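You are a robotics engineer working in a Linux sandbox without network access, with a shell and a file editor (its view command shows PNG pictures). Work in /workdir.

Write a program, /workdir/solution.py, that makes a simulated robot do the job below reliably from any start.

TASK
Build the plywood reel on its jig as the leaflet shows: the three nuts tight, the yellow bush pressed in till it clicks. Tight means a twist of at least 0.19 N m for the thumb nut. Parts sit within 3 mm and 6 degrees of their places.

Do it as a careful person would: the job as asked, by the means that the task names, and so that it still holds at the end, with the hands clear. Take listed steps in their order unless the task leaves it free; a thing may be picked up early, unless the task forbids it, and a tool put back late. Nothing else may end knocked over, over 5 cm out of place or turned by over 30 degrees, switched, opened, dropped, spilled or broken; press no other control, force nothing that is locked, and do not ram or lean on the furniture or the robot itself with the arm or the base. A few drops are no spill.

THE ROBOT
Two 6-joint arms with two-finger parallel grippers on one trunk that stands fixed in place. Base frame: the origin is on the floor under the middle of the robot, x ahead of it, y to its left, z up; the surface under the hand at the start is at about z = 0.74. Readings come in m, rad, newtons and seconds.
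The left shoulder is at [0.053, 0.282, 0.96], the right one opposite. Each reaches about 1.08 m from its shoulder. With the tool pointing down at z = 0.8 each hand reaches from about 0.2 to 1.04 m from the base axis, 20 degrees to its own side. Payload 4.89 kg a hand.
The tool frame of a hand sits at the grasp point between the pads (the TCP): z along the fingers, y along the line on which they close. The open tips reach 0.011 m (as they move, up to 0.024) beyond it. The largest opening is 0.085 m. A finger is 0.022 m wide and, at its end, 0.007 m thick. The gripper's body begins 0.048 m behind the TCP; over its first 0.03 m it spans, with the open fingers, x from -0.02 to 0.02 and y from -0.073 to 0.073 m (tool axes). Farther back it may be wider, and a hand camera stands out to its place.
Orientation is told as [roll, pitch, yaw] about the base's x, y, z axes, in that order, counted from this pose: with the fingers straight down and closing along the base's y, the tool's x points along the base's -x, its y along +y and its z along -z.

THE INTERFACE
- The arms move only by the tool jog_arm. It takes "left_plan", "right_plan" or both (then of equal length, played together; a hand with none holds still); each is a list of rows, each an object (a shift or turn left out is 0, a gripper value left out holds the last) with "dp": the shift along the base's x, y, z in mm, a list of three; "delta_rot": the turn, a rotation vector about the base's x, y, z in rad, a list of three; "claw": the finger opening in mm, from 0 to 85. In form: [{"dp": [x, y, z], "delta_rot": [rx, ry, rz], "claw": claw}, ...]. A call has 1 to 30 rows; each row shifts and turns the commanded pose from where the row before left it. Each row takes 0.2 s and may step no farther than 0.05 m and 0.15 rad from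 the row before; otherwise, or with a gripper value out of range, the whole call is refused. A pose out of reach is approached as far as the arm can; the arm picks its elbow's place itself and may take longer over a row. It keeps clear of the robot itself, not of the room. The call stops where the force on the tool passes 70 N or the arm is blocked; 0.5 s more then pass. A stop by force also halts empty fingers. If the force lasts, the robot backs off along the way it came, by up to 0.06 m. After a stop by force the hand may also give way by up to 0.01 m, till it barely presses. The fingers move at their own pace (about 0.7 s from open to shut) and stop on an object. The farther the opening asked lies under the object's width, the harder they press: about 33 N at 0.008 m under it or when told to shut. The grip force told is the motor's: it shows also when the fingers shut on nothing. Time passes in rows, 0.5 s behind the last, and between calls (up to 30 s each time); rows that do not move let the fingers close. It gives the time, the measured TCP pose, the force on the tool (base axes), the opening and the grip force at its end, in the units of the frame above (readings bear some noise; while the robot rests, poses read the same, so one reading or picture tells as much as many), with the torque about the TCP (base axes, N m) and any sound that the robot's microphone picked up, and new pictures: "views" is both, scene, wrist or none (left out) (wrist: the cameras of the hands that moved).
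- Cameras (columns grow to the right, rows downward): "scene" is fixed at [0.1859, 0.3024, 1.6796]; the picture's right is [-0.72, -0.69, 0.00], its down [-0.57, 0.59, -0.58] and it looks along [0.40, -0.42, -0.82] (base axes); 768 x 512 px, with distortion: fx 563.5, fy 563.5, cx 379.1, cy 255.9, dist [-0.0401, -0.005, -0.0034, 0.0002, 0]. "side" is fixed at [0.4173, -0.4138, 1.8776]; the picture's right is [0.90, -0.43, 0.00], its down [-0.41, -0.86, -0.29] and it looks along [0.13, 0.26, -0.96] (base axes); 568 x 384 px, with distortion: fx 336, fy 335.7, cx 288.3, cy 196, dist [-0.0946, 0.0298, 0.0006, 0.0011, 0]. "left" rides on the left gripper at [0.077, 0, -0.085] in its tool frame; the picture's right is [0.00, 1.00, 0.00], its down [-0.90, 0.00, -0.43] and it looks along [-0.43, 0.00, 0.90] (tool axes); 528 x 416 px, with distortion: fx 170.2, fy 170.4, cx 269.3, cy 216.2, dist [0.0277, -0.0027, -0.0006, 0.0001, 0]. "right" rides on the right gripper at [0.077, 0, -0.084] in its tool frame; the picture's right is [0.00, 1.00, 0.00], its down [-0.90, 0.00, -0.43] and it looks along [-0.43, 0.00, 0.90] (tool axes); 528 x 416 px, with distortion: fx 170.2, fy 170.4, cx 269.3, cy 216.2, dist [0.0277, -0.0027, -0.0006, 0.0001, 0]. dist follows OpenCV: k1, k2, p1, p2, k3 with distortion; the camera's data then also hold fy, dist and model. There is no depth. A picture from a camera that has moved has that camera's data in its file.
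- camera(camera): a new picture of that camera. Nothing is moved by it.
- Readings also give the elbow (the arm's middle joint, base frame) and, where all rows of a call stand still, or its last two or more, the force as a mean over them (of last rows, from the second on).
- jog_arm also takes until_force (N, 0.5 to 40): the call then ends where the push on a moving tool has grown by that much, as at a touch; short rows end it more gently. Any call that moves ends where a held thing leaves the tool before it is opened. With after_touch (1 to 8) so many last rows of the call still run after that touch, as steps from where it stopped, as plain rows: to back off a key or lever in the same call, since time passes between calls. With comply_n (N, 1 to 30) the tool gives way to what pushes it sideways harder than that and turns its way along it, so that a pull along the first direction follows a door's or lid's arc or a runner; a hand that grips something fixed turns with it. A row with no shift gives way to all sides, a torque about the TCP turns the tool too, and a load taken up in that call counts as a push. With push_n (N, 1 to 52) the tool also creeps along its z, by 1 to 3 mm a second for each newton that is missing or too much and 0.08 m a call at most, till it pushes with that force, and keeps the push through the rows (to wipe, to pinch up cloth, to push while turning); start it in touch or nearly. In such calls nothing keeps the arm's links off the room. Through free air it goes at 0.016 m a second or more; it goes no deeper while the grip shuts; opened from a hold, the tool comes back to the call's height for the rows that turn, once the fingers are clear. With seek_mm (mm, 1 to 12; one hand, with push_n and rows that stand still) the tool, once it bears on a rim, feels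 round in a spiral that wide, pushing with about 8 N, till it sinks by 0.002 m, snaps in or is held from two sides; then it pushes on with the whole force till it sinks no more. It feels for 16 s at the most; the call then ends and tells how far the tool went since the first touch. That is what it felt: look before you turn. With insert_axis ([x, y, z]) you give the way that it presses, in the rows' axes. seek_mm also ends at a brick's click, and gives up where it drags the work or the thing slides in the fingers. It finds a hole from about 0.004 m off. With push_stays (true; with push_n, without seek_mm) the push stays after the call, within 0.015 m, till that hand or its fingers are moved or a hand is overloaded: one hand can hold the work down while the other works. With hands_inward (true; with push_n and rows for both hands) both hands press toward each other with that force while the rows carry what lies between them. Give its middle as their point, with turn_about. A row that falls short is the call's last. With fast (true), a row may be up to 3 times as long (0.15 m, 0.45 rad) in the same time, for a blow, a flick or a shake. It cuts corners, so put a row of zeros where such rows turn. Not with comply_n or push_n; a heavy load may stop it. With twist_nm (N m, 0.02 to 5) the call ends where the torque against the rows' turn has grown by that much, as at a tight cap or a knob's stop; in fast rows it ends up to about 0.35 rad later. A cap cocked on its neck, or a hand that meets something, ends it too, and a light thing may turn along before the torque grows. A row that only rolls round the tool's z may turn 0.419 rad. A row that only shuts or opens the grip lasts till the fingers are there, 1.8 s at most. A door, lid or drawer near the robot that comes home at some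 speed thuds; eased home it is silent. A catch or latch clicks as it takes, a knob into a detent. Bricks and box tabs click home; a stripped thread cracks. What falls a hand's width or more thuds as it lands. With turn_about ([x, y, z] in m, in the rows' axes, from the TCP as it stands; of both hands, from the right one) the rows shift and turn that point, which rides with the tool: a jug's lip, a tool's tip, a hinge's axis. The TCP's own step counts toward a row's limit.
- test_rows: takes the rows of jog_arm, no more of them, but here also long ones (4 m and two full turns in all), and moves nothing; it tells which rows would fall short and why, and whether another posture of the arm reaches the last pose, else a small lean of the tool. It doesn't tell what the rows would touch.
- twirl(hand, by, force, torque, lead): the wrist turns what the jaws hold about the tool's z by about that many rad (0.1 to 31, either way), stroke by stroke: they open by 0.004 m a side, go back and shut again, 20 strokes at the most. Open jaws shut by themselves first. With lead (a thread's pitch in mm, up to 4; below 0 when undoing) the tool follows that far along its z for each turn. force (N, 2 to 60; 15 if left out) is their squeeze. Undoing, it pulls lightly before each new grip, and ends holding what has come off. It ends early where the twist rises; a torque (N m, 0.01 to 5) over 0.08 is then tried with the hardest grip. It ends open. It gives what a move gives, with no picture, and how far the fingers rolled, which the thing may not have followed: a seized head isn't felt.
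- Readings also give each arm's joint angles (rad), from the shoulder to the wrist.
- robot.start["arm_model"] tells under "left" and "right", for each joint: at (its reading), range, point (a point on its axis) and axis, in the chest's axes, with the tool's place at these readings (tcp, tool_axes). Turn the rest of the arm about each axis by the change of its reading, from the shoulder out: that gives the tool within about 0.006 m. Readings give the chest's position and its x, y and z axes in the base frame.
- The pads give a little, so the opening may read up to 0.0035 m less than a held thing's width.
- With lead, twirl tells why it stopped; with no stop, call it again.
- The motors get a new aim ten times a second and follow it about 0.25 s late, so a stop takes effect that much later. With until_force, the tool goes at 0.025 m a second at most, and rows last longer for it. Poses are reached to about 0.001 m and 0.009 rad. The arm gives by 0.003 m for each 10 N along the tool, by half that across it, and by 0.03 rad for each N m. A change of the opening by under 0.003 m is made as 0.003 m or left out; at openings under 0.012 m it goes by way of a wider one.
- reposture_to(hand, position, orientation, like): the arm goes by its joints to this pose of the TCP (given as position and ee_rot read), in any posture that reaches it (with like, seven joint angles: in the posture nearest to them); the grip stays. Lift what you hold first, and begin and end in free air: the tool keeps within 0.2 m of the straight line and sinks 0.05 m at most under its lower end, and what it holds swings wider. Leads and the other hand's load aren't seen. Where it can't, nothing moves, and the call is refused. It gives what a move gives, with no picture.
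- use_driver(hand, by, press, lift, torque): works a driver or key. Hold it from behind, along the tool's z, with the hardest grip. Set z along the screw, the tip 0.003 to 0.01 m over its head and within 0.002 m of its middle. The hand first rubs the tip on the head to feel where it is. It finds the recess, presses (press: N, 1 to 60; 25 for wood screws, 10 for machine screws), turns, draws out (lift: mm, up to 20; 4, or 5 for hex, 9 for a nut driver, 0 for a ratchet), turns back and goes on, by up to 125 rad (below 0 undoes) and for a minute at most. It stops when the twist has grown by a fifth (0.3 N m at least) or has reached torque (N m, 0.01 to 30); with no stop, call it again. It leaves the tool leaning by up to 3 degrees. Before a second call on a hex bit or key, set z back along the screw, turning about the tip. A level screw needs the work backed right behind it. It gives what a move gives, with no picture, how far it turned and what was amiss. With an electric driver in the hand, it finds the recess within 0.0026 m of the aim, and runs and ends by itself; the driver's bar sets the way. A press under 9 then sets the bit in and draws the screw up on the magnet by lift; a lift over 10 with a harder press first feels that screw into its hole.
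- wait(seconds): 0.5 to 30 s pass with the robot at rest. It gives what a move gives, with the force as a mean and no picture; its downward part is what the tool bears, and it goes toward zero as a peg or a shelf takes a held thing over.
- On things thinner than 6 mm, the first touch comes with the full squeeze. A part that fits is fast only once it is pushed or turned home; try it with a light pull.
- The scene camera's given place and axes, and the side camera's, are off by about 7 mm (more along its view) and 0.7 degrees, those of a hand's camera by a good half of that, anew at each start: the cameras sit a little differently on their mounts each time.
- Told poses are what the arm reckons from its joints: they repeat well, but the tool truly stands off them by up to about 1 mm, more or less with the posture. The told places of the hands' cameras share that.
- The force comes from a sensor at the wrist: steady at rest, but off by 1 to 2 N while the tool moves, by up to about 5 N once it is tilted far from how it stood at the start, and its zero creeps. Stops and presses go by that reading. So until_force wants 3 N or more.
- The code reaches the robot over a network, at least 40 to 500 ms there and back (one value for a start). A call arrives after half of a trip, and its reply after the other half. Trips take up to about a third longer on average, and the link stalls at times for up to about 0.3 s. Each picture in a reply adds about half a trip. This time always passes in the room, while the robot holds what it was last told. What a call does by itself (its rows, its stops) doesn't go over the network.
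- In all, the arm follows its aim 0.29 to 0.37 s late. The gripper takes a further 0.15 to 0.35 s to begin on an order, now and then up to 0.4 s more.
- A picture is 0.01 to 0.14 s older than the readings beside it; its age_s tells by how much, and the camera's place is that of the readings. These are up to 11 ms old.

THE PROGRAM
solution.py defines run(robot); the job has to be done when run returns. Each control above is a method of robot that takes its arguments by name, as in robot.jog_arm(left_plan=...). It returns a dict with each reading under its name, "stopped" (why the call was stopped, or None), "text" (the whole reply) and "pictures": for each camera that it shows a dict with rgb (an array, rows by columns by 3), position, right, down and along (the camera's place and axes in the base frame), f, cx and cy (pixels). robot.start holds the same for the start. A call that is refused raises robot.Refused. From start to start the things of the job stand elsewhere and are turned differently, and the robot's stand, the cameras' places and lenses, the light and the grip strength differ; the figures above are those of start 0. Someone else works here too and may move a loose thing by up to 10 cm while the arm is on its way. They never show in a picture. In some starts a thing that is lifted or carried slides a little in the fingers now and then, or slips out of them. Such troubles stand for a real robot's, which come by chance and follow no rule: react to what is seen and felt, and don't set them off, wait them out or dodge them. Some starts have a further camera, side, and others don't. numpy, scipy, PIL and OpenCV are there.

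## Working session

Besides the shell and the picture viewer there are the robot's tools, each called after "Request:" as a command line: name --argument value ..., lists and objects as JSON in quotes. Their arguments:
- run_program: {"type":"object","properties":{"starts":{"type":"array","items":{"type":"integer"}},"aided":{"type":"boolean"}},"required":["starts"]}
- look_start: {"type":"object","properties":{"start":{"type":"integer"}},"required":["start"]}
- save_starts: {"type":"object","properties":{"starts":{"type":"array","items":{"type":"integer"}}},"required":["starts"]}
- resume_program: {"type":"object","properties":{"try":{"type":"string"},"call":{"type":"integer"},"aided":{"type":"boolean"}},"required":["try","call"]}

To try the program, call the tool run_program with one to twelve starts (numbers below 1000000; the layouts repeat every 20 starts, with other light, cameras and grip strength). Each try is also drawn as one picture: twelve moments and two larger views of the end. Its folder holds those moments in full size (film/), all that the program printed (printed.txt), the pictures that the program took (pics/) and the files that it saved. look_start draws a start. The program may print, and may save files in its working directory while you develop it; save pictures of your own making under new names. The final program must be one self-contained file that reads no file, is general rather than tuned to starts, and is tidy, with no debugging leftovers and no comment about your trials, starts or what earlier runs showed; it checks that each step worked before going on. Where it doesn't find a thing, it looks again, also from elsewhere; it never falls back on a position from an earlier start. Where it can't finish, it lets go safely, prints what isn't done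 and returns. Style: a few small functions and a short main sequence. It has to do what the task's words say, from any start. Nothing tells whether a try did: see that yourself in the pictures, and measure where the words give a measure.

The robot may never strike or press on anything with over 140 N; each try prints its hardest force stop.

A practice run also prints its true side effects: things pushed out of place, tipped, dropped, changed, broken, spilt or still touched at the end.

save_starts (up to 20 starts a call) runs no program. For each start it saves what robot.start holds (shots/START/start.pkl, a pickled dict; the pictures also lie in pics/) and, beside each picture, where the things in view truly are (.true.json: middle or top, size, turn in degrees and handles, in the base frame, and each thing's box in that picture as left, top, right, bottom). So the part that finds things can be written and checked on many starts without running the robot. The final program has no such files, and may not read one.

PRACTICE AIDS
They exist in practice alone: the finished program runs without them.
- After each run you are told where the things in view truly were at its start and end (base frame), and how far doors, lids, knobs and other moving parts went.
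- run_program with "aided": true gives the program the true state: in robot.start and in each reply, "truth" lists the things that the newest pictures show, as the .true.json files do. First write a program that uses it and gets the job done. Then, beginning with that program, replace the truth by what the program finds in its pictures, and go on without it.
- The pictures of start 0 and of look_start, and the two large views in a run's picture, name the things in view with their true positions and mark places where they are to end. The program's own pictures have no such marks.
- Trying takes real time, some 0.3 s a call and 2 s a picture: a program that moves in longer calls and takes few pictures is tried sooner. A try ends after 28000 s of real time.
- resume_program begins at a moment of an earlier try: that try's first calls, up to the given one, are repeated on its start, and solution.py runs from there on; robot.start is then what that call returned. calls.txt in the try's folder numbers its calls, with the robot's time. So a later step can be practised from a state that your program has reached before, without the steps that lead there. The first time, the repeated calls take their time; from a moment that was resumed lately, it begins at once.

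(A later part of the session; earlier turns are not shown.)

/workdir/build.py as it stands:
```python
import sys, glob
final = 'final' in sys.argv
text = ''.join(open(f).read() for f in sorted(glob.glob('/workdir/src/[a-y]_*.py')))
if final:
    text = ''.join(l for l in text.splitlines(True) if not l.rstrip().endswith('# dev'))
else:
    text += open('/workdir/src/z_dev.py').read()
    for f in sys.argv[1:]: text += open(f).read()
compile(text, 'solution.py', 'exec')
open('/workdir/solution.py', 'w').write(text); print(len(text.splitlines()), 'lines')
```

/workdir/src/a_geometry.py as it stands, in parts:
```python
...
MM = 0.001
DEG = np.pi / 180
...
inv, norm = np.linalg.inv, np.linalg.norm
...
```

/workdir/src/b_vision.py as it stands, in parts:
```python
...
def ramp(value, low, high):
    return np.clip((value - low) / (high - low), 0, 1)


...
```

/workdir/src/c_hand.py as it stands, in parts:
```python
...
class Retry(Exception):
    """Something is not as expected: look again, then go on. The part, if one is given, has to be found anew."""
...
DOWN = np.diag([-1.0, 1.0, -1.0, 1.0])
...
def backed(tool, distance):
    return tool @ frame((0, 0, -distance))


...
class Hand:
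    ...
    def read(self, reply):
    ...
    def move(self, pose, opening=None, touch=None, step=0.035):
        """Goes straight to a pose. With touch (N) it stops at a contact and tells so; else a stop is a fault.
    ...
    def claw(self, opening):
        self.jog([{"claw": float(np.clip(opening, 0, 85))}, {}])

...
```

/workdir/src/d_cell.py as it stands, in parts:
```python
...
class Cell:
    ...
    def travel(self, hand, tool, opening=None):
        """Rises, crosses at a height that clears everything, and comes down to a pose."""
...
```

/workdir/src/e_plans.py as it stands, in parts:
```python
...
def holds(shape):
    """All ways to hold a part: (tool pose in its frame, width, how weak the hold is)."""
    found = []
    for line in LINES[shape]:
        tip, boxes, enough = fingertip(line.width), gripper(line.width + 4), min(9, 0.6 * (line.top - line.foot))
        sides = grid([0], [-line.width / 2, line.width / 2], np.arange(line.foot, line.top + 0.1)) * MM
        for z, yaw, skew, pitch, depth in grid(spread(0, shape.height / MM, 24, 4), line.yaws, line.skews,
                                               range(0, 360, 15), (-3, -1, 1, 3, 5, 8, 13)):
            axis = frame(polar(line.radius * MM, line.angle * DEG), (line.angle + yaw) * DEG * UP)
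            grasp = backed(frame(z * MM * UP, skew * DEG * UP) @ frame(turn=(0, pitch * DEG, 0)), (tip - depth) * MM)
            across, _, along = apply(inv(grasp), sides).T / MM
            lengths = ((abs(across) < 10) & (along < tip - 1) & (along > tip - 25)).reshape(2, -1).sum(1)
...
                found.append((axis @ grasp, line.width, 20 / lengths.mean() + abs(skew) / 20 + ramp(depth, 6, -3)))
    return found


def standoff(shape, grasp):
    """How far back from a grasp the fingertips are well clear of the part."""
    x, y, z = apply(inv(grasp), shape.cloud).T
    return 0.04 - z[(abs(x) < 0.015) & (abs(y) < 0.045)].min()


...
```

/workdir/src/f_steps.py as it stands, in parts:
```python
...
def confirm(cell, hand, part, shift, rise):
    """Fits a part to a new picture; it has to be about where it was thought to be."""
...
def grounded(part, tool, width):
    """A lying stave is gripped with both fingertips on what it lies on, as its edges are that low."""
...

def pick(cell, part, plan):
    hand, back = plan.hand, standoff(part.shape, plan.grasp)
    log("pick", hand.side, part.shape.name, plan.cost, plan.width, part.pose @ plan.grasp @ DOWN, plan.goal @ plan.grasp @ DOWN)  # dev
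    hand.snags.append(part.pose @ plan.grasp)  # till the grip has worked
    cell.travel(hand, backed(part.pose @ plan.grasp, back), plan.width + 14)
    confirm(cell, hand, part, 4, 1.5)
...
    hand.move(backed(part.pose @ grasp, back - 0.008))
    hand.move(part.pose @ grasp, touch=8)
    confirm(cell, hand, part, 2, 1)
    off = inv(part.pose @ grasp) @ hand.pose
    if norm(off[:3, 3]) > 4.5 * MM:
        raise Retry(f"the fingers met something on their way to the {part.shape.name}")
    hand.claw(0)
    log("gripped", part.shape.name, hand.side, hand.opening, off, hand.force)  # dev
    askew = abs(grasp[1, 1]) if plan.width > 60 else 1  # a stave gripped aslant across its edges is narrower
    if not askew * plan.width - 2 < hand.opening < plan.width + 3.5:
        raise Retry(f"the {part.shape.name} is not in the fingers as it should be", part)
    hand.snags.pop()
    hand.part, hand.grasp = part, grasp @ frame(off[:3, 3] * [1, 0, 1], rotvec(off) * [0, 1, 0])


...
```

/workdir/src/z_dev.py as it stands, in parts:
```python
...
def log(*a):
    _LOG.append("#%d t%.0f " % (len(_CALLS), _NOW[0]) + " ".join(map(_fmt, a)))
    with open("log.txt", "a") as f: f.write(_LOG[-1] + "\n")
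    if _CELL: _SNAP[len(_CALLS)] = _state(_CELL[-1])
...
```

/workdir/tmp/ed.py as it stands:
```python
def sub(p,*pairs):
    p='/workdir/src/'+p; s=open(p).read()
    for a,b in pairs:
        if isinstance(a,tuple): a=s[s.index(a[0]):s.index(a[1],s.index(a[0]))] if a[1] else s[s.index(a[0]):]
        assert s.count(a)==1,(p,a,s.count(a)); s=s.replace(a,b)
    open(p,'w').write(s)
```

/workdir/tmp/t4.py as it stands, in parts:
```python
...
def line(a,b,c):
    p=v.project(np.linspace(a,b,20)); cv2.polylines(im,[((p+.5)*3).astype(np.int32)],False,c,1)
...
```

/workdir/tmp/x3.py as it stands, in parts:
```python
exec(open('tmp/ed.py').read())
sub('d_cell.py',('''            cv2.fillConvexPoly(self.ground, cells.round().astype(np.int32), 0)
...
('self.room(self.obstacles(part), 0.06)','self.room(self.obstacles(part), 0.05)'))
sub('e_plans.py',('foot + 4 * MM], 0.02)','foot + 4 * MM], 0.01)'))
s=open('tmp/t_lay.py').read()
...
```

```bash
cd /workdir; cp -r src tmp/src_v2; cat > tmp/x.py <<'EOF'
exec(open('tmp/ed.py').read())
sub('e_plans.py',
 ("""                found.append((axis @ grasp, line.width, 20 / lengths.mean() + abs(skew) / 20 + ramp(depth, 6, -3)))
""","""                bite = depth * abs(np.sin(pitch * DEG)) + 11 * abs(np.cos(pitch * DEG))  # of the pad's deepest corner
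                weakness = 20 / lengths.mean() + abs(skew) / 20 + ramp(depth, 6, -3) + 3 * ramp(bite, 8, -1)
                found.append((axis @ grasp, line.width, weakness))
"""))
sub('f_steps.py',
 (("def pick(cell, part, plan):","    hand.snags.pop()"),'''def shut(hand, width, askew):
    """Grips something of a width; tells whether it is there. The fingers lengthen as they shut, so they try first."""
    if width > 60:
        hand.claw(width - 10)
        width *= askew
        if hand.opening < width - 2:
            return False
    hand.claw(0)
    return -2 < hand.opening - width < 3.5 + 70 * (1 - askew)


def pick(cell, part, plan):
    hand, back = plan.hand, standoff(part.shape, plan.grasp)
    log("pick", hand.side, part.shape.name, plan.cost, plan.width, part.pose @ plan.grasp @ DOWN, plan.goal @ plan.grasp @ DOWN)  # dev
    hand.snags.append(part.pose @ plan.grasp)  # till the grip has worked
    cell.travel(hand, backed(part.pose @ plan.grasp, back), plan.width + 14)
    confirm(cell, hand, part, 4, 1.5)
    grasp = inv(part.pose) @ grounded(part, part.pose @ plan.grasp, plan.width)
    hand.move(backed(part.pose @ grasp, back - 0.008))
    hand.move(part.pose @ grasp, touch=8)
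    confirm(cell, hand, part, 2, 1)
    off = inv(part.pose @ grasp) @ hand.pose
    if norm(off[:3, 3]) > 4.5 * MM:
        raise Retry(f"the fingers met something on their way to the {part.shape.name}")
    if not shut(hand, grasp, plan.width):
        log("missed", part.shape.name, hand.side, hand.opening, off, hand.force)  # dev
        raise Retry(f"the {part.shape.name} is not in the fingers as it should be", part)
    log("gripped", part.shape.name, hand.side, hand.opening, off, hand.force)  # dev
'''),
 (("def shut(hand, width, askew):","def pick(cell"),'''def shut(hand, grasp, width):
    """Grips, and tells whether the part is there. Wide fingers lengthen as they shut, so they first go part way."""
    least = width - 2
    if width > 60:
        least = width * abs(grasp[1, 1]) - 2  # a stave gripped aslant across its edges is narrower
        hand.claw(width - 10)
    if hand.opening > least:
        hand.claw(0)
    return least < hand.opening < width + 3.5


'''))
EOF
python3 tmp/x.py; sed -n '/^def shut/,/^def measure_grasp/p' src/f_steps.py; python3 build.py
```

```text
def shut(hand, grasp, width):
    """Grips, and tells whether the part is there. Wide fingers lengthen as they shut, so they first go part way."""
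    least = width - 2
    if width > 60:
        least = width * abs(grasp[1, 1]) - 2  # a stave gripped aslant across its edges is narrower
        hand.claw(width - 10)
    if hand.opening > least:
        hand.claw(0)
    return least < hand.opening < width + 3.5


def pick(cell, part, plan):
    hand, back = plan.hand, standoff(part.shape, plan.grasp)
    log("pick", hand.side, part.shape.name, plan.cost, plan.width, part.pose @ plan.grasp @ DOWN, plan.goal @ plan.grasp @ DOWN)  # dev
    hand.snags.append(part.pose @ plan.grasp)  # till the grip has worked
    cell.travel(hand, backed(part.pose @ plan.grasp, back), plan.width + 14)
    confirm(cell, hand, part, 4, 1.5)
    grasp = inv(part.pose) @ grounded(part, part.pose @ plan.grasp, plan.width)
    hand.move(backed(part.pose @ grasp, back - 0.008))
    hand.move(part.pose @ grasp, touch=8)
    confirm(cell, hand, part, 2, 1)
    off = inv(part.pose @ grasp) @ hand.pose
    if norm(off[:3, 3]) > 4.5 * MM:
        raise Retry(f"the fingers met something on their way to the {part.shape.name}")
    if not shut(hand, grasp, plan.width):
        log("missed", part.shape.name, hand.side, hand.opening, off, hand.force)  # dev
        raise Retry(f"the {part.shape.name} is not in the fingers as it should be", part)
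    log("gripped", part.shape.name, hand.side, hand.opening, off, hand.force)  # dev
    hand.snags.pop()
    hand.part, hand.grasp = part, grasp @ frame(off[:3, 3] * [1, 0, 1], rotvec(off) * [0, 1, 0])


def measure_grasp(hand, view, tilt):
1533 lines
```

Request:
resume_program --try "runs/029_start162" --call 118

```text
start 162: the program ran to its end; ended at 2796 s after 783 calls; force stops 0; side effects: none; picture: runs/032_start162/film.png
truly, at the start (base frame, m): barrel stave middle [0.623, 0.395, 0.796], turned 0.0 degrees; barrel stave middle [0.623, 0.295, 0.796], turned 0.0 degrees; barrel stave middle [0.685, 0.395, 0.796], turned 0.0 degrees; barrel stave middle [0.685, 0.295, 0.796], turned 0.0 degrees; barrel stave middle [0.747, 0.395, 0.796], turned 0.0 degrees; barrel stave middle [0.747, 0.295, 0.796], turned 0.0 degrees; arbor tube middle [0.501, 0.133, 0.79], turned 174.0 degrees; upper reel flange middle [0.729, -0.297, 0.759], turned 176.0 degrees; thumb nut middle [0.509, -0.086, 0.75], turned -109.0 degrees; thumb nut middle [0.549, -0.307, 0.75], turned 0.0 degrees; thumb nut middle [0.625, -0.125, 0.75], turned 44.0 degrees; arbor bush middle [0.803, 0.413, 0.752], turned 12.0 degrees; lower reel flange middle [0.675, 0.05, 0.818], turned -90.0 degrees
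truly, at the end (base frame, m): barrel stave middle [0.617, 0.017, 0.806], turned -150.0 degrees; barrel stave middle [0.675, -0.016, 0.806], turned -90.0 degrees; barrel stave middle [0.674, 0.115, 0.806], turned 90.0 degrees; barrel stave middle [0.731, 0.016, 0.806], turned -31.0 degrees; barrel stave middle [0.732, 0.082, 0.806], turned 30.0 degrees; barrel stave middle [0.617, 0.082, 0.806], turned 149.0 degrees; arbor tube middle [0.675, 0.049, 0.806], turned 174.0 degrees; upper reel flange middle [0.675, 0.049, 0.869], turned 150.0 degrees; thumb nut middle [0.73, 0.049, 0.878], turned -120.0 degrees; thumb nut middle [0.647, 0.097, 0.878], turned -18.0 degrees; thumb nut middle [0.647, 0.002, 0.878], turned -83.0 degrees; arbor bush middle [0.675, 0.049, 0.886], turned 11.0 degrees
RETRY 98 no tube is found that a hand can take to its place
RETRY 169 the stave is not where it was
RETRY 273 the stave slipped out of the fingers
RETRY 320 the stave slipped out of the fingers
RETRY 366 the stave is not in the fingers as it should be
RETRY 558 the upper flange slipped out of the fingers
The reel is built.
retries 6 real 3805 s
```

```bash
cd /workdir; ls; ls runs | tail -5; wc -l solution.py src/*; grep -n -i -E "slip|not where|not in the fingers|retry|again" runs/032_start162/log.txt | head -40
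```

```text
build.py
pics
runs
shots
solution.py
src
start0
tmp
029_start166
029_start167
030_start162
031_start162
032_start162
  1533 solution.py
   177 src/a_geometry.py
   336 src/b_vision.py
   167 src/c_hand.py
   320 src/d_cell.py
   149 src/e_plans.py
   325 src/f_steps.py
    59 src/z_dev.py
  3066 total
16:#98 t537 RETRY no tube is found that a hand can take to its place
40:#169 t775 RETRY the stave is not where it was
90:#273 t1010 RETRY the stave slipped out of the fingers
109:#320 t1157 RETRY the stave slipped out of the fingers
129:#366 t1302 RETRY the stave is not in the fingers as it should be
227:#558 t1762 RETRY the upper flange slipped out of the fingers
260:#631 t1953 sought  it sank and bears again, or is held fro -0.36 <-1.6 -0.1 -0.4|0.1 0.1 0.1>
```

```bash
cd /workdir; diff -ru tmp/src_v2 src | grep -v "^Only" | head -150
```

```text
diff -ru tmp/src_v2/e_plans.py src/e_plans.py
--- tmp/src_v2/e_plans.py	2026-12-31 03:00:05.752926321 +0000
+++ src/e_plans.py	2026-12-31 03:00:05.781974849 +0000
@@ -34,7 +34,9 @@
             across, _, along = apply(inv(grasp), sides).T / MM
             lengths = ((abs(across) < 10) & (along < tip - 1) & (along > tip - 25)).reshape(2, -1).sum(1)
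             if lengths.min() >= 4 and lengths.max() >= enough and gap(boxes, axis @ grasp, shape.cloud) > 1.5 * MM:
-                found.append((axis @ grasp, line.width, 20 / lengths.mean() + abs(skew) / 20 + ramp(depth, 6, -3)))
+                bite = depth * abs(np.sin(pitch * DEG)) + 11 * abs(np.cos(pitch * DEG))  # of the pad's deepest corner
+                weakness = 20 / lengths.mean() + abs(skew) / 20 + ramp(depth, 6, -3) + 3 * ramp(bite, 8, -1)
+                found.append((axis @ grasp, line.width, weakness))
     return found
 
 
diff -ru tmp/src_v2/f_steps.py src/f_steps.py
--- tmp/src_v2/f_steps.py	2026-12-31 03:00:05.752545100 +0000
+++ src/f_steps.py	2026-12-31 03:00:05.783130555 +0000
@@ -22,6 +22,17 @@
     return raised(tool, floor - table_gap(gripper(width), tool) - 1 * MM)
 
 
+def shut(hand, grasp, width):
+    """Grips, and tells whether the part is there. Wide fingers lengthen as they shut, so they first go part way."""
+    least = width - 2
+    if width > 60:
+        least = width * abs(grasp[1, 1]) - 2  # a stave gripped aslant across its edges is narrower
+        hand.claw(width - 10)
+    if hand.opening > least:
+        hand.claw(0)
+    return least < hand.opening < width + 3.5
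+
+
 def pick(cell, part, plan):
     hand, back = plan.hand, standoff(part.shape, plan.grasp)
     log("pick", hand.side, part.shape.name, plan.cost, plan.width, part.pose @ plan.grasp @ DOWN, plan.goal @ plan.grasp @ DOWN)  # dev
@@ -35,11 +46,10 @@
     off = inv(part.pose @ grasp) @ hand.pose
     if norm(off[:3, 3]) > 4.5 * MM:
         raise Retry(f"the fingers met something on their way to the {part.shape.name}")
-    hand.claw(0)
-    log("gripped", part.shape.name, hand.side, hand.opening, off, hand.force)  # dev
-    askew = abs(grasp[1, 1]) if plan.width > 60 else 1  # a stave gripped aslant across its edges is narrower
-    if not askew * plan.width - 2 < hand.opening < plan.width + 3.5:
+    if not shut(hand, grasp, plan.width):
+        log("missed", part.shape.name, hand.side, hand.opening, off, hand.force)  # dev
         raise Retry(f"the {part.shape.name} is not in the fingers as it should be", part)
+    log("gripped", part.shape.name, hand.side, hand.opening, off, hand.force)  # dev
     hand.snags.pop()
     hand.part, hand.grasp = part, grasp @ frame(off[:3, 3] * [1, 0, 1], rotvec(off) * [0, 1, 0])
 
```

```bash
cd /workdir; cut -c1-230 runs/032_start162/log.txt | sed -n 14,140p
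```

```text
#98 t537 found tube ((0.48 0.32 [0.677 0.050 0.790]) (0.09 0.10 [0.527 0.647 0.789]) (0.34 0.10 [0.745 0.063 0.789]) (0.09 0.09 [0.571 0.706 0.790]) (0.08 0.09 [0.526 0.665 0.789]) (0.07 0.09 [0.526 0.692 0.790]))
#98 t537 STEP mount tube
#98 t537 RETRY no tube is found that a hand can take to its place
#125 t600 still there upper flange [0.728 -0.297 0.758] [0.112 0.103 -0.218] 0.92
#125 t600 still there stave [0.747 0.394 0.791] [0.1 -0.3 -4.0] 0.90
#125 t600 still there stave [0.684 0.294 0.791] [-0.5 -0.3 -3.6] 0.91
#125 t600 still there stave [0.684 0.394 0.791] [-0.1 -0.1 -4.4] 0.89
#125 t600 still there stave [0.623 0.294 0.791] [-0.2 0.0 -3.0] 0.85
#125 t600 still there stave [0.621 0.394 0.791] [-1.3 0.1 -4.1] 0.82
#125 t600 still there bush [0.803 0.412 0.752] [-0.157 0.029 0.073] 0.90
#125 t600 still there nut [0.624 -0.124 0.750] [-0.069 0.592 0.634] 0.89
#125 t600 still there nut [0.508 -0.085 0.750] [0.133 0.313 0.706] 0.88
#125 t600 still there nut [0.548 -0.307 0.750] [-0.037 0.292 0.485] 0.87
#125 t600 best fit stave [0.807 0.048 0.767] 113.22 0.64 0.81
#141 t660 best fit stave [0.806 0.048 0.768] 65.85 0.70 0.88
#141 t660 best fit tube [0.674 0.049 0.806] 178.97 0.49 0.78
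#153 t716 best fit tube [0.674 0.049 0.806] 0.85 0.54 0.82
#153 t716 STEP mount stave 1
#153 t716 plan_move stave [0.806 0.048 0.768] 6 0
#153 t716 pick left stave 4.27 70.70 <775.0 48.6 789.5|-0.2 24.2 -0.5> <557.6 545.0 888.1|0.0 -0.0 -0.0>
#156 t753 confirm stave <0.3 0.4 -0.3|0.4 -0.0 -0.3> 0.84
#159 t757 confirm stave <1.1 0.1 -1.2|-0.1 -0.9 0.1> 0.78
#161 t760 gripped stave left 70.90 <-0.1 -0.0 0.1|-0.3 0.8 -0.5> 1.01
#165 t768 in hand stave <-0.2 0.1 0.8|-0.0 1.2 0.1> 0.71 0.68 [0.0 0.0]
#166 t771 set down False <-3.7 -0.3 -0.1|0.2 0.1 0.1>
#169 t775 confirm stave <0.3 -1.5 0.9|-0.1 -0.3 -0.0> 0.15
#169 t775 RETRY the stave is not where it was
#194 t817 still there upper flange [0.728 -0.297 0.758] [0.288 0.049 -0.245] 0.91
#194 t817 still there stave [0.747 0.394 0.791] [0.3 -0.1 -4.6] 0.92
#194 t817 still there stave [0.684 0.294 0.791] [-0.2 -0.4 -3.7] 0.88
#194 t817 still there stave [0.684 0.394 0.791] [-0.1 -0.0 -4.1] 0.90
#194 t817 still there stave [0.623 0.294 0.791] [-0.1 0.1 -3.3] 0.86
#194 t817 still there stave [0.621 0.394 0.791] [-1.2 0.2 -3.8] 0.85
#194 t817 still there bush [0.803 0.412 0.752] [0.387 0.122 -0.360] 0.90
#194 t817 still there nut [0.624 -0.124 0.750] [0.045 0.430 0.692] 0.86
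#194 t817 still there nut [0.508 -0.085 0.750] [0.357 0.235 0.862] 0.88
#194 t817 still there nut [0.548 -0.307 0.750] [0.108 -0.046 0.436] 0.86
#194 t817 still there tube [0.674 0.049 0.806] [0.100 -0.275 -0.038] 0.68
#194 t817 best fit stave [0.555 0.529 0.742] 92.43 0.45 0.61
#207 t874 best fit stave [0.555 0.528 0.749] 90.34 0.71 0.91
#207 t874 STEP mount stave 1
#207 t874 pick left stave 5.48 11 <687.6 293.8 830.1|-0.3 -0.2 89.6> <734.2 13.8 845.0|0.0 0.0 59.8>
#210 t903 confirm stave <0.7 1.6 1.7|-0.0 0.0 -0.2> 0.75
#213 t908 confirm stave <-0.2 -0.3 1.1|-0.1 0.2 0.3> 0.69
#214 t910 gripped stave left 11.20 <-0.3 -0.2 1.0|0.1 -0.6 -0.0> 1.14
#218 t919 in hand stave <0.7 -0.1 -1.9|-0.1 -0.4 0.7> 0.74 0.62 [-1.5 -3.0]
#218 t919 base <-0.3 0.5 0.0|0.0 0.0 -0.0> 0.73
#221 t923 align [-0.0 0.2]
#222 t924 lowered False -0.58 (0.00 0.30 1.20)
#225 t928 confirm stave <-0.4 0.3 0.2|0.0 -0.1 -0.3> 0.79
#225 t928 STEP mount stave 2
#225 t928 pick left stave 4.13 11 <625.8 294.3 830.5|-0.3 -0.1 89.9> <673.9 -20.7 845.0|-0.0 0.0 -0.2>
#229 t934 confirm stave <0.4 1.2 1.7|0.1 -0.2 -0.1> 0.81
#232 t939 confirm stave <0.2 -0.7 1.9|0.1 0.1 0.0> 0.71
#233 t940 gripped stave left 11.20 <-1.3 0.1 2.2|-0.2 -0.2 0.2> 0.95
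#237 t950 in hand stave <0.6 -0.2 -0.7|-0.1 0.3 1.3> 0.84 0.84 [-1.5 -1.5]
#237 t950 base <0.2 0.5 0.0|0.0 0.0 -0.0> 0.63
#240 t955 align [0.4 0.4]
#242 t957 align [0.3 -0.0]
#243 t958 lowered False 0.17 (-0.10 0.10 1.50)
#246 t962 confirm stave <-0.2 0.4 -0.5|-0.0 -0.2 0.0> 0.79
#246 t962 STEP mount stave 3
#246 t962 pick left stave 5.51 11 <750.3 394.1 829.8|-0.0 -0.1 -89.9> <734.5 83.3 845.0|-0.0 0.0 -60.2>
#249 t967 confirm stave <0.2 -1.0 2.4|-0.0 -0.1 -0.1> 0.77
#252 t972 confirm stave <0.1 1.2 2.3|-0.1 0.1 -0.1> 0.80
#253 t973 gripped stave left 11.20 <-1.5 -0.0 2.1|0.0 -0.1 0.2> 0.37
#257 t982 in hand stave <0.2 0.1 -0.3|0.0 -0.1 -0.5> 0.77 0.77 [0.0 0.0]
#257 t982 base <0.4 0.0 -0.0|-0.0 0.0 0.0> 0.62
#260 t987 align [-0.4 -0.0]
#261 t988 lowered False 0.22 (0.00 -0.30 0.70)
#264 t991 confirm stave <0.1 -0.0 -0.3|-0.1 -0.0 0.2> 0.79
#264 t991 STEP mount stave 4
#264 t991 pick left stave 5.38 11 <687.8 394.0 829.7|-0.2 -0.0 90.3> <613.8 14.3 845.0|-0.0 0.0 -60.2>
#267 t999 confirm stave <0.5 1.9 1.9|0.0 -0.0 -0.5> 0.69
#270 t1003 confirm stave <0.4 -0.2 1.3|-0.1 0.1 -0.2> 0.69
#271 t1005 gripped stave left 11.20 <-0.5 0.4 1.3|0.2 0.1 -0.3> 0.45
#273 t1010 RETRY the stave slipped out of the fingers
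#298 t1053 still there upper flange [0.728 -0.297 0.758] [-0.022 0.134 -0.118] 0.91
#298 t1053 still there stave [0.731 0.082 0.806] [-0.087 -0.178 0.271] 0.89
#298 t1053 still there stave [0.731 0.016 0.806] [0.026 -0.867 0.830] 0.85
#298 t1053 still there stave [0.674 -0.017 0.806] [0.401 -0.429 0.333] 0.83
#298 t1053 still there stave [0.621 0.394 0.791] [-1.2 0.2 -3.7] 0.83
#298 t1053 still there bush [0.803 0.412 0.752] [0.450 0.337 -0.427] 0.89
#298 t1053 still there nut [0.624 -0.124 0.750] [-0.150 0.618 0.800] 0.87
#298 t1053 still there nut [0.508 -0.085 0.750] [0.274 0.334 0.590] 0.85
#298 t1053 still there nut [0.548 -0.307 0.750] [-0.019 -0.061 0.101] 0.86
#298 t1053 still there tube [0.674 0.049 0.806] [-0.154 -0.035 0.392] 0.72
#298 t1053 still there stave [0.555 0.528 0.749] [0.669 0.136 -0.615] 0.82
#298 t1053 best fit stave [0.662 0.462 0.764] 106.42 0.69 0.88
#311 t1111 best fit stave [0.662 0.462 0.764] 73.70 0.72 0.93
#311 t1111 STEP mount stave 4
#311 t1111 pick left stave 5.30 11 <624.7 394.3 829.9|-0.1 -0.0 89.1> <613.8 14.3 845.0|-0.0 0.0 -60.2>
#314 t1141 confirm stave <1.9 0.1 2.6|0.1 -0.0 0.7> 0.73
#317 t1146 confirm stave <-0.1 -0.9 1.8|0.1 -0.0 0.2> 0.74
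#318 t1148 gripped stave left 11.20 <-1.0 0.1 1.9|0.1 0.0 0.0> 1.06
#320 t1157 RETRY the stave slipped out of the fingers
#346 t1202 still there upper flange [0.728 -0.297 0.758] [0.110 0.103 -0.144] 0.92
#346 t1202 still there stave [0.731 0.082 0.806] [0.404 -0.083 0.395] 0.89
#346 t1202 still there stave [0.731 0.016 0.806] [0.287 -0.807 0.915] 0.84
#346 t1202 still there stave [0.674 -0.017 0.806] [0.438 -0.459 0.425] 0.80
#346 t1202 still there bush [0.803 0.412 0.752] [0.165 0.120 0.067] 0.89
#346 t1202 still there nut [0.624 -0.124 0.750] [-0.121 0.438 0.607] 0.88
#346 t1202 still there nut [0.508 -0.085 0.750] [0.065 0.419 0.832] 0.86
#346 t1202 still there nut [0.548 -0.307 0.750] [-0.015 0.372 0.469] 0.83
#346 t1202 still there tube [0.674 0.049 0.806] [0.156 -0.339 -0.139] 0.73
#346 t1202 still there stave [0.555 0.528 0.749] [0.706 -0.045 -0.893] 0.83
#346 t1202 still there stave [0.662 0.462 0.764] [0.423 -0.022 -0.024] 0.91
#346 t1202 best fit stave [0.523 0.104 0.758] 82.35 0.65 0.80
#359 t1258 best fit stave [0.523 0.104 0.758] 97.53 0.68 0.82
#359 t1258 STEP mount stave 4
#359 t1258 plan_move stave [0.523 0.104 0.758] 81 49
#359 t1258 pick left stave 10.07 70.70 <506.1 93.0 766.1|3.5 -39.1 37.6> <605.8 633.5 808.6|4.2 59.9 -7.3>
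#362 t1294 confirm stave <-0.8 -0.5 2.3|-0.1 1.0 0.1> 0.78
#365 t1299 confirm stave <0.3 0.2 0.2|-0.0 -0.4 -0.1> 0.81
#366 t1302 missed stave left 61.90 <0.6 0.4 -1.4|0.2 0.3 0.5> 5.63
#366 t1302 RETRY the stave is not in the fingers as it should be
#392 t1346 still there upper flange [0.728 -0.297 0.758] [0.124 0.151 -0.018] 0.91
#392 t1346 still there stave [0.731 0.082 0.806] [0.350 0.038 0.184] 0.88
#392 t1346 still there stave [0.731 0.016 0.806] [0.226 -0.868 1.154] 0.84
#392 t1346 still there stave [0.674 -0.017 0.806] [0.707 -0.554 0.255] 0.80
#392 t1346 still there bush [0.803 0.412 0.752] [0.464 0.064 -0.234] 0.88
#392 t1346 still there nut [0.624 -0.124 0.750] [0.049 0.509 1.048] 0.86
#392 t1346 still there nut [0.508 -0.085 0.750] [0.380 0.353 0.934] 0.87
#392 t1346 still there nut [0.548 -0.307 0.750] [0.077 0.053 1.109] 0.84
#392 t1346 still there tube [0.674 0.049 0.806] [0.085 -0.134 0.357] 0.74
#392 t1346 still there stave [0.555 0.528 0.749] [0.595 -0.134 -0.406] 0.85
#392 t1346 still there stave [0.662 0.462 0.764] [0.336 -0.209 0.382] 0.91
```

```bash
cd /workdir; cat src/f_steps.py
```

```text
# ---------------------------------------------------------------- picking and placing

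def confirm(cell, hand, part, shift, rise):
    """Fits a part to a new picture; it has to be about where it was thought to be."""
    views = [hand.look().screened(cell.obstacles(part))]
    pose = refine(part.shape, part.pose, views, part.slack(shift, rise))
    log("confirm", part.shape.name, inv(part.pose) @ pose, support(part.shape, pose, views))  # dev
    if support(part.shape, pose, views) < (0.45 if pose[2, 2] > 0.9 else 0.33):
        raise Retry(f"the {part.shape.name} is not where it was", part)
    part.pose = pose


def grounded(part, tool, width):
    """A lying stave is gripped with both fingertips on what it lies on, as its edges are that low."""
    across, floor = tool[:3, 1], part.cloud[:, 2].min() - TABLE
    floor *= floor > 0.01
    if width < 60 or table_gap(gripper(width), tool) > floor + 6 * MM or abs(across[2]) > 0.18:
        return tool
    tool = frame(tool[:3, 3], np.cross(across, across * [1, 1, 0])) @ frame(-tool[:3, 3]) @ tool
    return raised(tool, floor - table_gap(gripper(width), tool) - 1 * MM)


def shut(hand, grasp, width):
    """Grips, and tells whether the part is there. Wide fingers lengthen as they shut, so they first go part way."""
    least = width - 2
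    if width > 60:
        least = width * abs(grasp[1, 1]) - 2  # a stave gripped aslant across its edges is narrower
        hand.claw(width - 10)
    if hand.opening > least:
        hand.claw(0)
    return least < hand.opening < width + 3.5


def pick(cell, part, plan):
    hand, back = plan.hand, standoff(part.shape, plan.grasp)
    log("pick", hand.side, part.shape.name, plan.cost, plan.width, part.pose @ plan.grasp @ DOWN, plan.goal @ plan.grasp @ DOWN)  # dev
    hand.snags.append(part.pose @ plan.grasp)  # till the grip has worked
    cell.travel(hand, backed(part.pose @ plan.grasp, back), plan.width + 14)
    confirm(cell, hand, part, 4, 1.5)
    grasp = inv(part.pose) @ grounded(part, part.pose @ plan.grasp, plan.width)
    hand.move(backed(part.pose @ grasp, back - 0.008))
    hand.move(part.pose @ grasp, touch=8)
    confirm(cell, hand, part, 2, 1)
    off = inv(part.pose @ grasp) @ hand.pose
    if norm(off[:3, 3]) > 4.5 * MM:
        raise Retry(f"the fingers met something on their way to the {part.shape.name}")
    if not shut(hand, grasp, plan.width):
        log("missed", part.shape.name, hand.side, hand.opening, off, hand.force)  # dev
        raise Retry(f"the {part.shape.name} is not in the fingers as it should be", part)
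    log("gripped", part.shape.name, hand.side, hand.opening, off, hand.force)  # dev
    hand.snags.pop()
    hand.part, hand.grasp = part, grasp @ frame(off[:3, 3] * [1, 0, 1], rotvec(off) * [0, 1, 0])


def measure_grasp(hand, view, tilt):
    """Finds how the part sits in the fingers. It may have slid between the pads; a stave does so along its arc."""
    shape, held = hand.part.shape, hand.part.pose

    def slid(across, down):
        if shape is STAVE and hand.opening < 20:
            return held @ frame((0, 0, -down * MM), (0, 0, across / HANDLING[STAVE].point[0]))
        return view.tool @ frame((across * MM, 0, down * MM)) @ inv(hand.grasp)

    def fitted(slide, within):
        pose = refine(shape, slid(*slide), [view], slack, view.tool, (2, 1.5)) if within == 1 else slid(*slide)
        return support(shape, pose, [view], within) - min(0.003 * np.dot(slide, slide), 0.06), pose

    slack = (0.6, 0.5, 0.6, 0.3, tilt, 2 if shape is UPPER else 0.5)
    slides = grid(np.arange(-7.5, 8, 1.5), np.arange(-6, 31 if shape.reversible else 10, 1.5))
    slides = sorted(slides, key=lambda slide: -fitted(slide, 1.5)[0])
    _, pose = max((fitted(slide, 1) for slide in [(0, 0), *slides[:6]]), key=lambda fit: fit[0])
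    log("in hand", shape.name, inv(view.tool) @ pose @ hand.grasp, _, fitted((0, 0), 1)[0], slides[0])  # dev
    hand.part.pose, hand.grasp = pose, inv(pose) @ view.tool


def release(hand):
    """Opens the fingers and draws them back."""
    back = standoff(hand.part.shape, hand.grasp) if hand.part else 0.04
    hand.part = None
    if hand.squeeze > 3:
        hand.claw(hand.opening + 13)
    hand.move(backed(hand.pose, back))


def set_down(cell, hand, goal):
    """Puts the held part on the table."""
    part = hand.part
    cell.travel(hand, raised(goal, 0.035) @ hand.grasp)
    measure_grasp(hand, hand.look(), 3)
    hand.move(raised(goal, -0.004) @ hand.grasp, touch=4)
    log("set down", bool(hand.reply["stopped"]), inv(goal) @ part.pose)  # dev
    release(hand)
    part.pose = part.shape.righted(goal)
    confirm(cell, hand, part, 3, 1)


def local_goal(hand, place, view):
    """The seat as this picture shows it, on the flange that holds it."""
    shape = hand.part.shape
    base, pose = (UPPER, raised(hand.jig, 0.1)) if shape in (NUT, BUSH) else (LOWER, hand.jig)
    fit = pose if shape is UPPER else refine(base, pose, [view], (0.7, 0.7, 0.01, 0.01, 0.01, 0.2), reaches=(2, 1.5))
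    log("base", inv(pose) @ fit, support(base, fit, [view]))  # dev
    return fit @ inv(pose) @ hand.jig @ place


def align(hand, pose):
    """Brings the held part to a pose as exactly as the joints allow."""
    foot = hand.part.shape.middle * [1, 1, 0]
    for _ in range(4):
        hand.move(pose @ hand.grasp)
        hand.look()
        miss = (apply(hand.part.pose, foot) - apply(pose, foot))[:2]
        log("align", miss / MM)  # dev
        if norm(miss) < 0.5 * MM:
            break


def insert(cell, hand, place):
    """Carries the held part to its place on the jig and lowers it in, feeling for the way where it bears."""
    part, shape = hand.part, hand.part.shape
    depth = HANDLING[shape].depth * MM
    outside = frame((0.015 if shape is STAVE else 0, 0, 0))
    above = depth + (0.04 if shape.reversible else 0.018)
    cell.travel(hand, raised(hand.jig @ place @ outside, above) @ hand.grasp)
    for tilt in 0.6, 1.5, 1.5:
        view = hand.look()
        measure_grasp(hand, view, tilt)
        goal = local_goal(hand, place, view)
        if not hand.move(raised(goal @ outside, depth + 0.008) @ hand.grasp, touch=6):
            align(hand, raised(goal, depth + 0.004))
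            hand.move(raised(hand.pose, -part.off(goal)[2] - 0.5 * MM), touch=6)
            log("lowered", bool(hand.reply["stopped"]), part.off(goal)[2] / MM, hand.reply[hand.side + "_wrist_force"])  # dev
            if part.off(goal)[2] > 2 * MM:
                hand.jog([{}, {}], push_n=12, seek_mm=3)
                log("sought", (hand.reply["stopped"] or "")[30:70], part.off(goal)[2] / MM, inv(goal) @ part.pose)  # dev
            if part.off(goal)[2] < 2 * MM:
                return
            outside = np.eye(4)
        hand.move(raised(hand.pose, depth + 0.012))
    raise Retry(f"the {shape.name} does not go into its seat")


def relocate(cell, part, goal=None):
    """Moves a part to a free spot of the table, if there is a way; tells whether there was."""
    plan = plan_move(cell, part, goal)
    if plan:
        pick(cell, part, plan)
        set_down(cell, plan.hand, plan.goal)
    return plan is not None


def seat_part(cell, part, seat):
    """Takes a part straight to its seat, if there is a way, and sees that it sits; tells whether there was."""
    plans = plan_mount(cell, part, part.pose, cell.jig @ seat.place) if part.shape is seat.shape else []
    for plan in plans[:1]:
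        hand, place = plan.hand, inv(cell.jig) @ plan.goal
        pick(cell, part, plan)
        insert(cell, hand, place)
        release(hand)
        part.pose = hand.jig @ place
        confirm(cell, hand, part, 1, 3)
        if not cell.sits(part, seat):
            raise Retry(f"the {part.shape.name} is not down in its seat", part)
        part.seat = seat
    return bool(plans)


def shove(cell, part):
    """Pushes a part that no grip can get at into free room, if there is a way."""
    if plan := next(plan_shove(cell, part), None):
        log("shove", part.shape.name, plan.hand.side, plan.width, plan.grasp @ DOWN, plan.goal @ DOWN)  # dev
        cell.travel(plan.hand, raised(plan.grasp, 0.04), plan.width)
        if not plan.hand.move(plan.grasp, touch=6):
            plan.hand.move(plan.goal, touch=10)
        log("shoved", plan.hand.pose @ DOWN, plan.hand.reply["stopped"])  # dev


def hand_over(cell, place, opening):
    """Brings the better placed hand, pointing down, over a point."""
    plans = cheapest(Plan(cost(hand, tool_pose(place), opening, cell.fixtures), hand, None, opening, None)
                     for hand in cell.hands)
    if not plans:
        raise GiveUp("the reel is out of reach")
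    cell.travel(plans[0].hand, tool_pose(place + 0.035 * UP), opening)
    return plans[0].hand


# ---------------------------------------------------------------- the leaflet's steps

def mount(cell, seat):
    """Fills a seat, or first clears the jig of a fallen part or stands a part where a hand can take it."""
    loose = sorted((part for part in cell.parts if not part.seat), key=lambda part: norm(part.off(cell.jig)[:2]))
    strays = [part for part in loose if len(near(part.cloud, cell.jig[:3, 3], 0.125))]
    fitting = [part for part in loose if part.shape is seat.shape]
    if not (any(seat_part(cell, part, seat) or relocate(cell, part) for part in strays)
            or any(seat_part(cell, part, seat) for part in fitting)
            or any(relocate(cell, part, cell.jig @ seat.place) for part in fitting)):
        stuck = min(strays + fitting, key=lambda part: part.pose[2, 2], default=None)
        if stuck:
            shove(cell, stuck)
        raise Retry(f"no {seat.shape.name} is found that a hand can take to its place", stuck)


def inspect(cell, seat):
    """Looks everything over before the upper flange hides the barrel."""
    cell.part_in(seat).rounds += 1
    cell.take_stock(cell.jig[:3, 3])


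def tighten(cell, seat):
    """Screws a nut down till the twist rises, and sees that it is down on the flange."""
    nut, grip = cell.part_in(seat), (0, 0, 32 * MM)
    hand = hand_over(cell, apply(nut.pose, grip), 38)
    confirm(cell, hand, nut, 1, 1)
    if hand.move(tool_pose(apply(nut.pose, grip)), touch=8):
        raise Retry("the fingers met something on their way to a nut")
    for _ in range(5):
        stop = hand.twirl()
        log("twirled", stop, hand.pose, hand.reply.get("heard"), [l for l in hand.reply["text"].splitlines() if "rolled" in l or "strokes" in l])  # dev
        if stop:
            break
    hand.claw(38)
    hand.unwind()
    hand.move(raised(hand.pose, 0.03))
    nut.pose = raised(hand.jig @ seat.place, -6 * MM)
    confirm(cell, hand, nut, 1, 3)
    if "twist" not in (stop or "") or nut.off(hand.jig @ seat.place)[2] > -2.5 * MM:
        raise Retry("a nut does not come tight", nut)
    nut.rounds += 1


def press(cell, seat):
    """Presses the bush home with the fingertips on its head, till it clicks."""
    bush = cell.part_in(seat)
    tool = tool_pose(apply(bush.pose, (0, 0, BUSH.height + fingertip(18) * MM)))
    hand = hand_over(cell, tool[:3, 3], 18)
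    hand.move(raised(tool, 0.008))
    hand.move(raised(tool, -0.002), touch=8)
    for force in 18, 29, 38, 45, 52:
        if not cell.heard("snap"):
            hand.jog([{}] * 8, push_n=force)
            log("pressed", force, hand.force, inv(tool) @ hand.pose, [h.sounds for h in cell.hands], hand.reply["stopped"])  # dev
    hand.jog([{"dp": [0, 0, 30]}])
    hand.move(raised(tool, 0.03), 50)
    confirm(cell, hand, bush, 1, 3)
    if not cell.heard("snap"):
        raise Retry("the bush does not click")
    bush.rounds += 1


# Each step, and how often the part in that seat has been worked on once it is done.
STEPS = [*[(mount, seat, 0) for seat in SEATS[:7]], (inspect, SEATS[6], 1),
         *[(mount, seat, 0) for seat in SEATS[7:11]],
         *[(tighten, seat, rounds) for rounds in (1, 2) for seat in SEATS[8:11]],
         (mount, SEATS[11], 0), (press, SEATS[11], 1)]


def steps_left(cell):
    return [(step, seat) for step, seat, rounds in STEPS
            if not cell.part_in(seat) or cell.part_in(seat).rounds < rounds]


def let_go(hand):
    """Lowers what the hand holds onto whatever lies below, and takes the hand off."""
    if hand.part:
        hand.move(raised(hand.pose, TABLE - hand.pose[2, 3]), touch=5)
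    release(hand)


def recover(cell, fault):
    """After a fault: frees the hand that was at work and finds everything anew."""
    lost = getattr(fault, "part", None)
    hand = max(cell.hands, key=lambda hand: norm(hand.pose[:3, 3] - hand.home[:3, 3]))
    hand.snags.append(hand.pose)
    held = Plan(0, hand, hand.grasp, hand.opening, None)
    plans = hand.part and plan_rest(cell, hand.part, [held], on_end(hand.part.shape))
    if plans:
        set_down(cell, hand, plans[0].goal)
    else:
        with suppress(Retry):
            let_go(hand)
    cell.parts = [part for part in cell.parts if part is not lost]
    cell.take_stock(hand.snags[-1][:3, 3])


def build(cell, troubles):
    """Works through the steps; after a fault it recovers and goes on with the first step that is left."""
    fault, faults = None, Counter()
    for _ in range(60):
        if not steps_left(cell):
            return
        try:
            if fault:
                recover(cell, fault)
                fault = None
            else:
                step, seat = steps_left(cell)[0]
                log("STEP", step.__name__, seat.name)  # dev
                step(cell, seat)
        except troubles as error:
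            log("RETRY", error)  # dev
            print("RETRY", len(_CALLS), str(error)[:70])  # dev
            fault, kind = error, (str(error), len(steps_left(cell)))
            faults[kind] += 1
            if faults[kind] > 3 or sum(faults.values()) > 15:
                raise GiveUp(error) from error


def run(robot):
    cell, troubles = Cell(robot), (Retry, robot.Refused)
    try:
        cell.set_up()
        build(cell, troubles)
    except (GiveUp, *troubles) as reason:
        print("Stopped:", reason)
    for hand in cell.hands:
        with suppress(*troubles):
            if hand.squeeze > 3:
                let_go(hand)
        with suppress(*troubles):
            cell.travel(hand, hand.home, 85)
    left = [f"{step.__name__} {seat.name}" for step, seat in steps_left(cell)]
    print("Not done: " + ", ".join(dict.fromkeys(left)) if left else "The reel is built.")
```

```bash
cd /workdir; python3 build.py final; python3 tmp/lint.py; awk 'length>120' solution.py; cp solution.py tmp/final_v3.py; rm -rf tmp/src_v3; cp -r src tmp/src_v3; grep -n "# dev\|log(" solution.py | head; wc -l solution.py
```

```text
1449 lines
unused def run
log ['log(blur(rgb, 0.7) + 8), -1, 0)']
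192:    red, green, blue = np.moveaxis(np.log(blur(rgb, 0.7) + 8), -1, 0)
1449 solution.py
```

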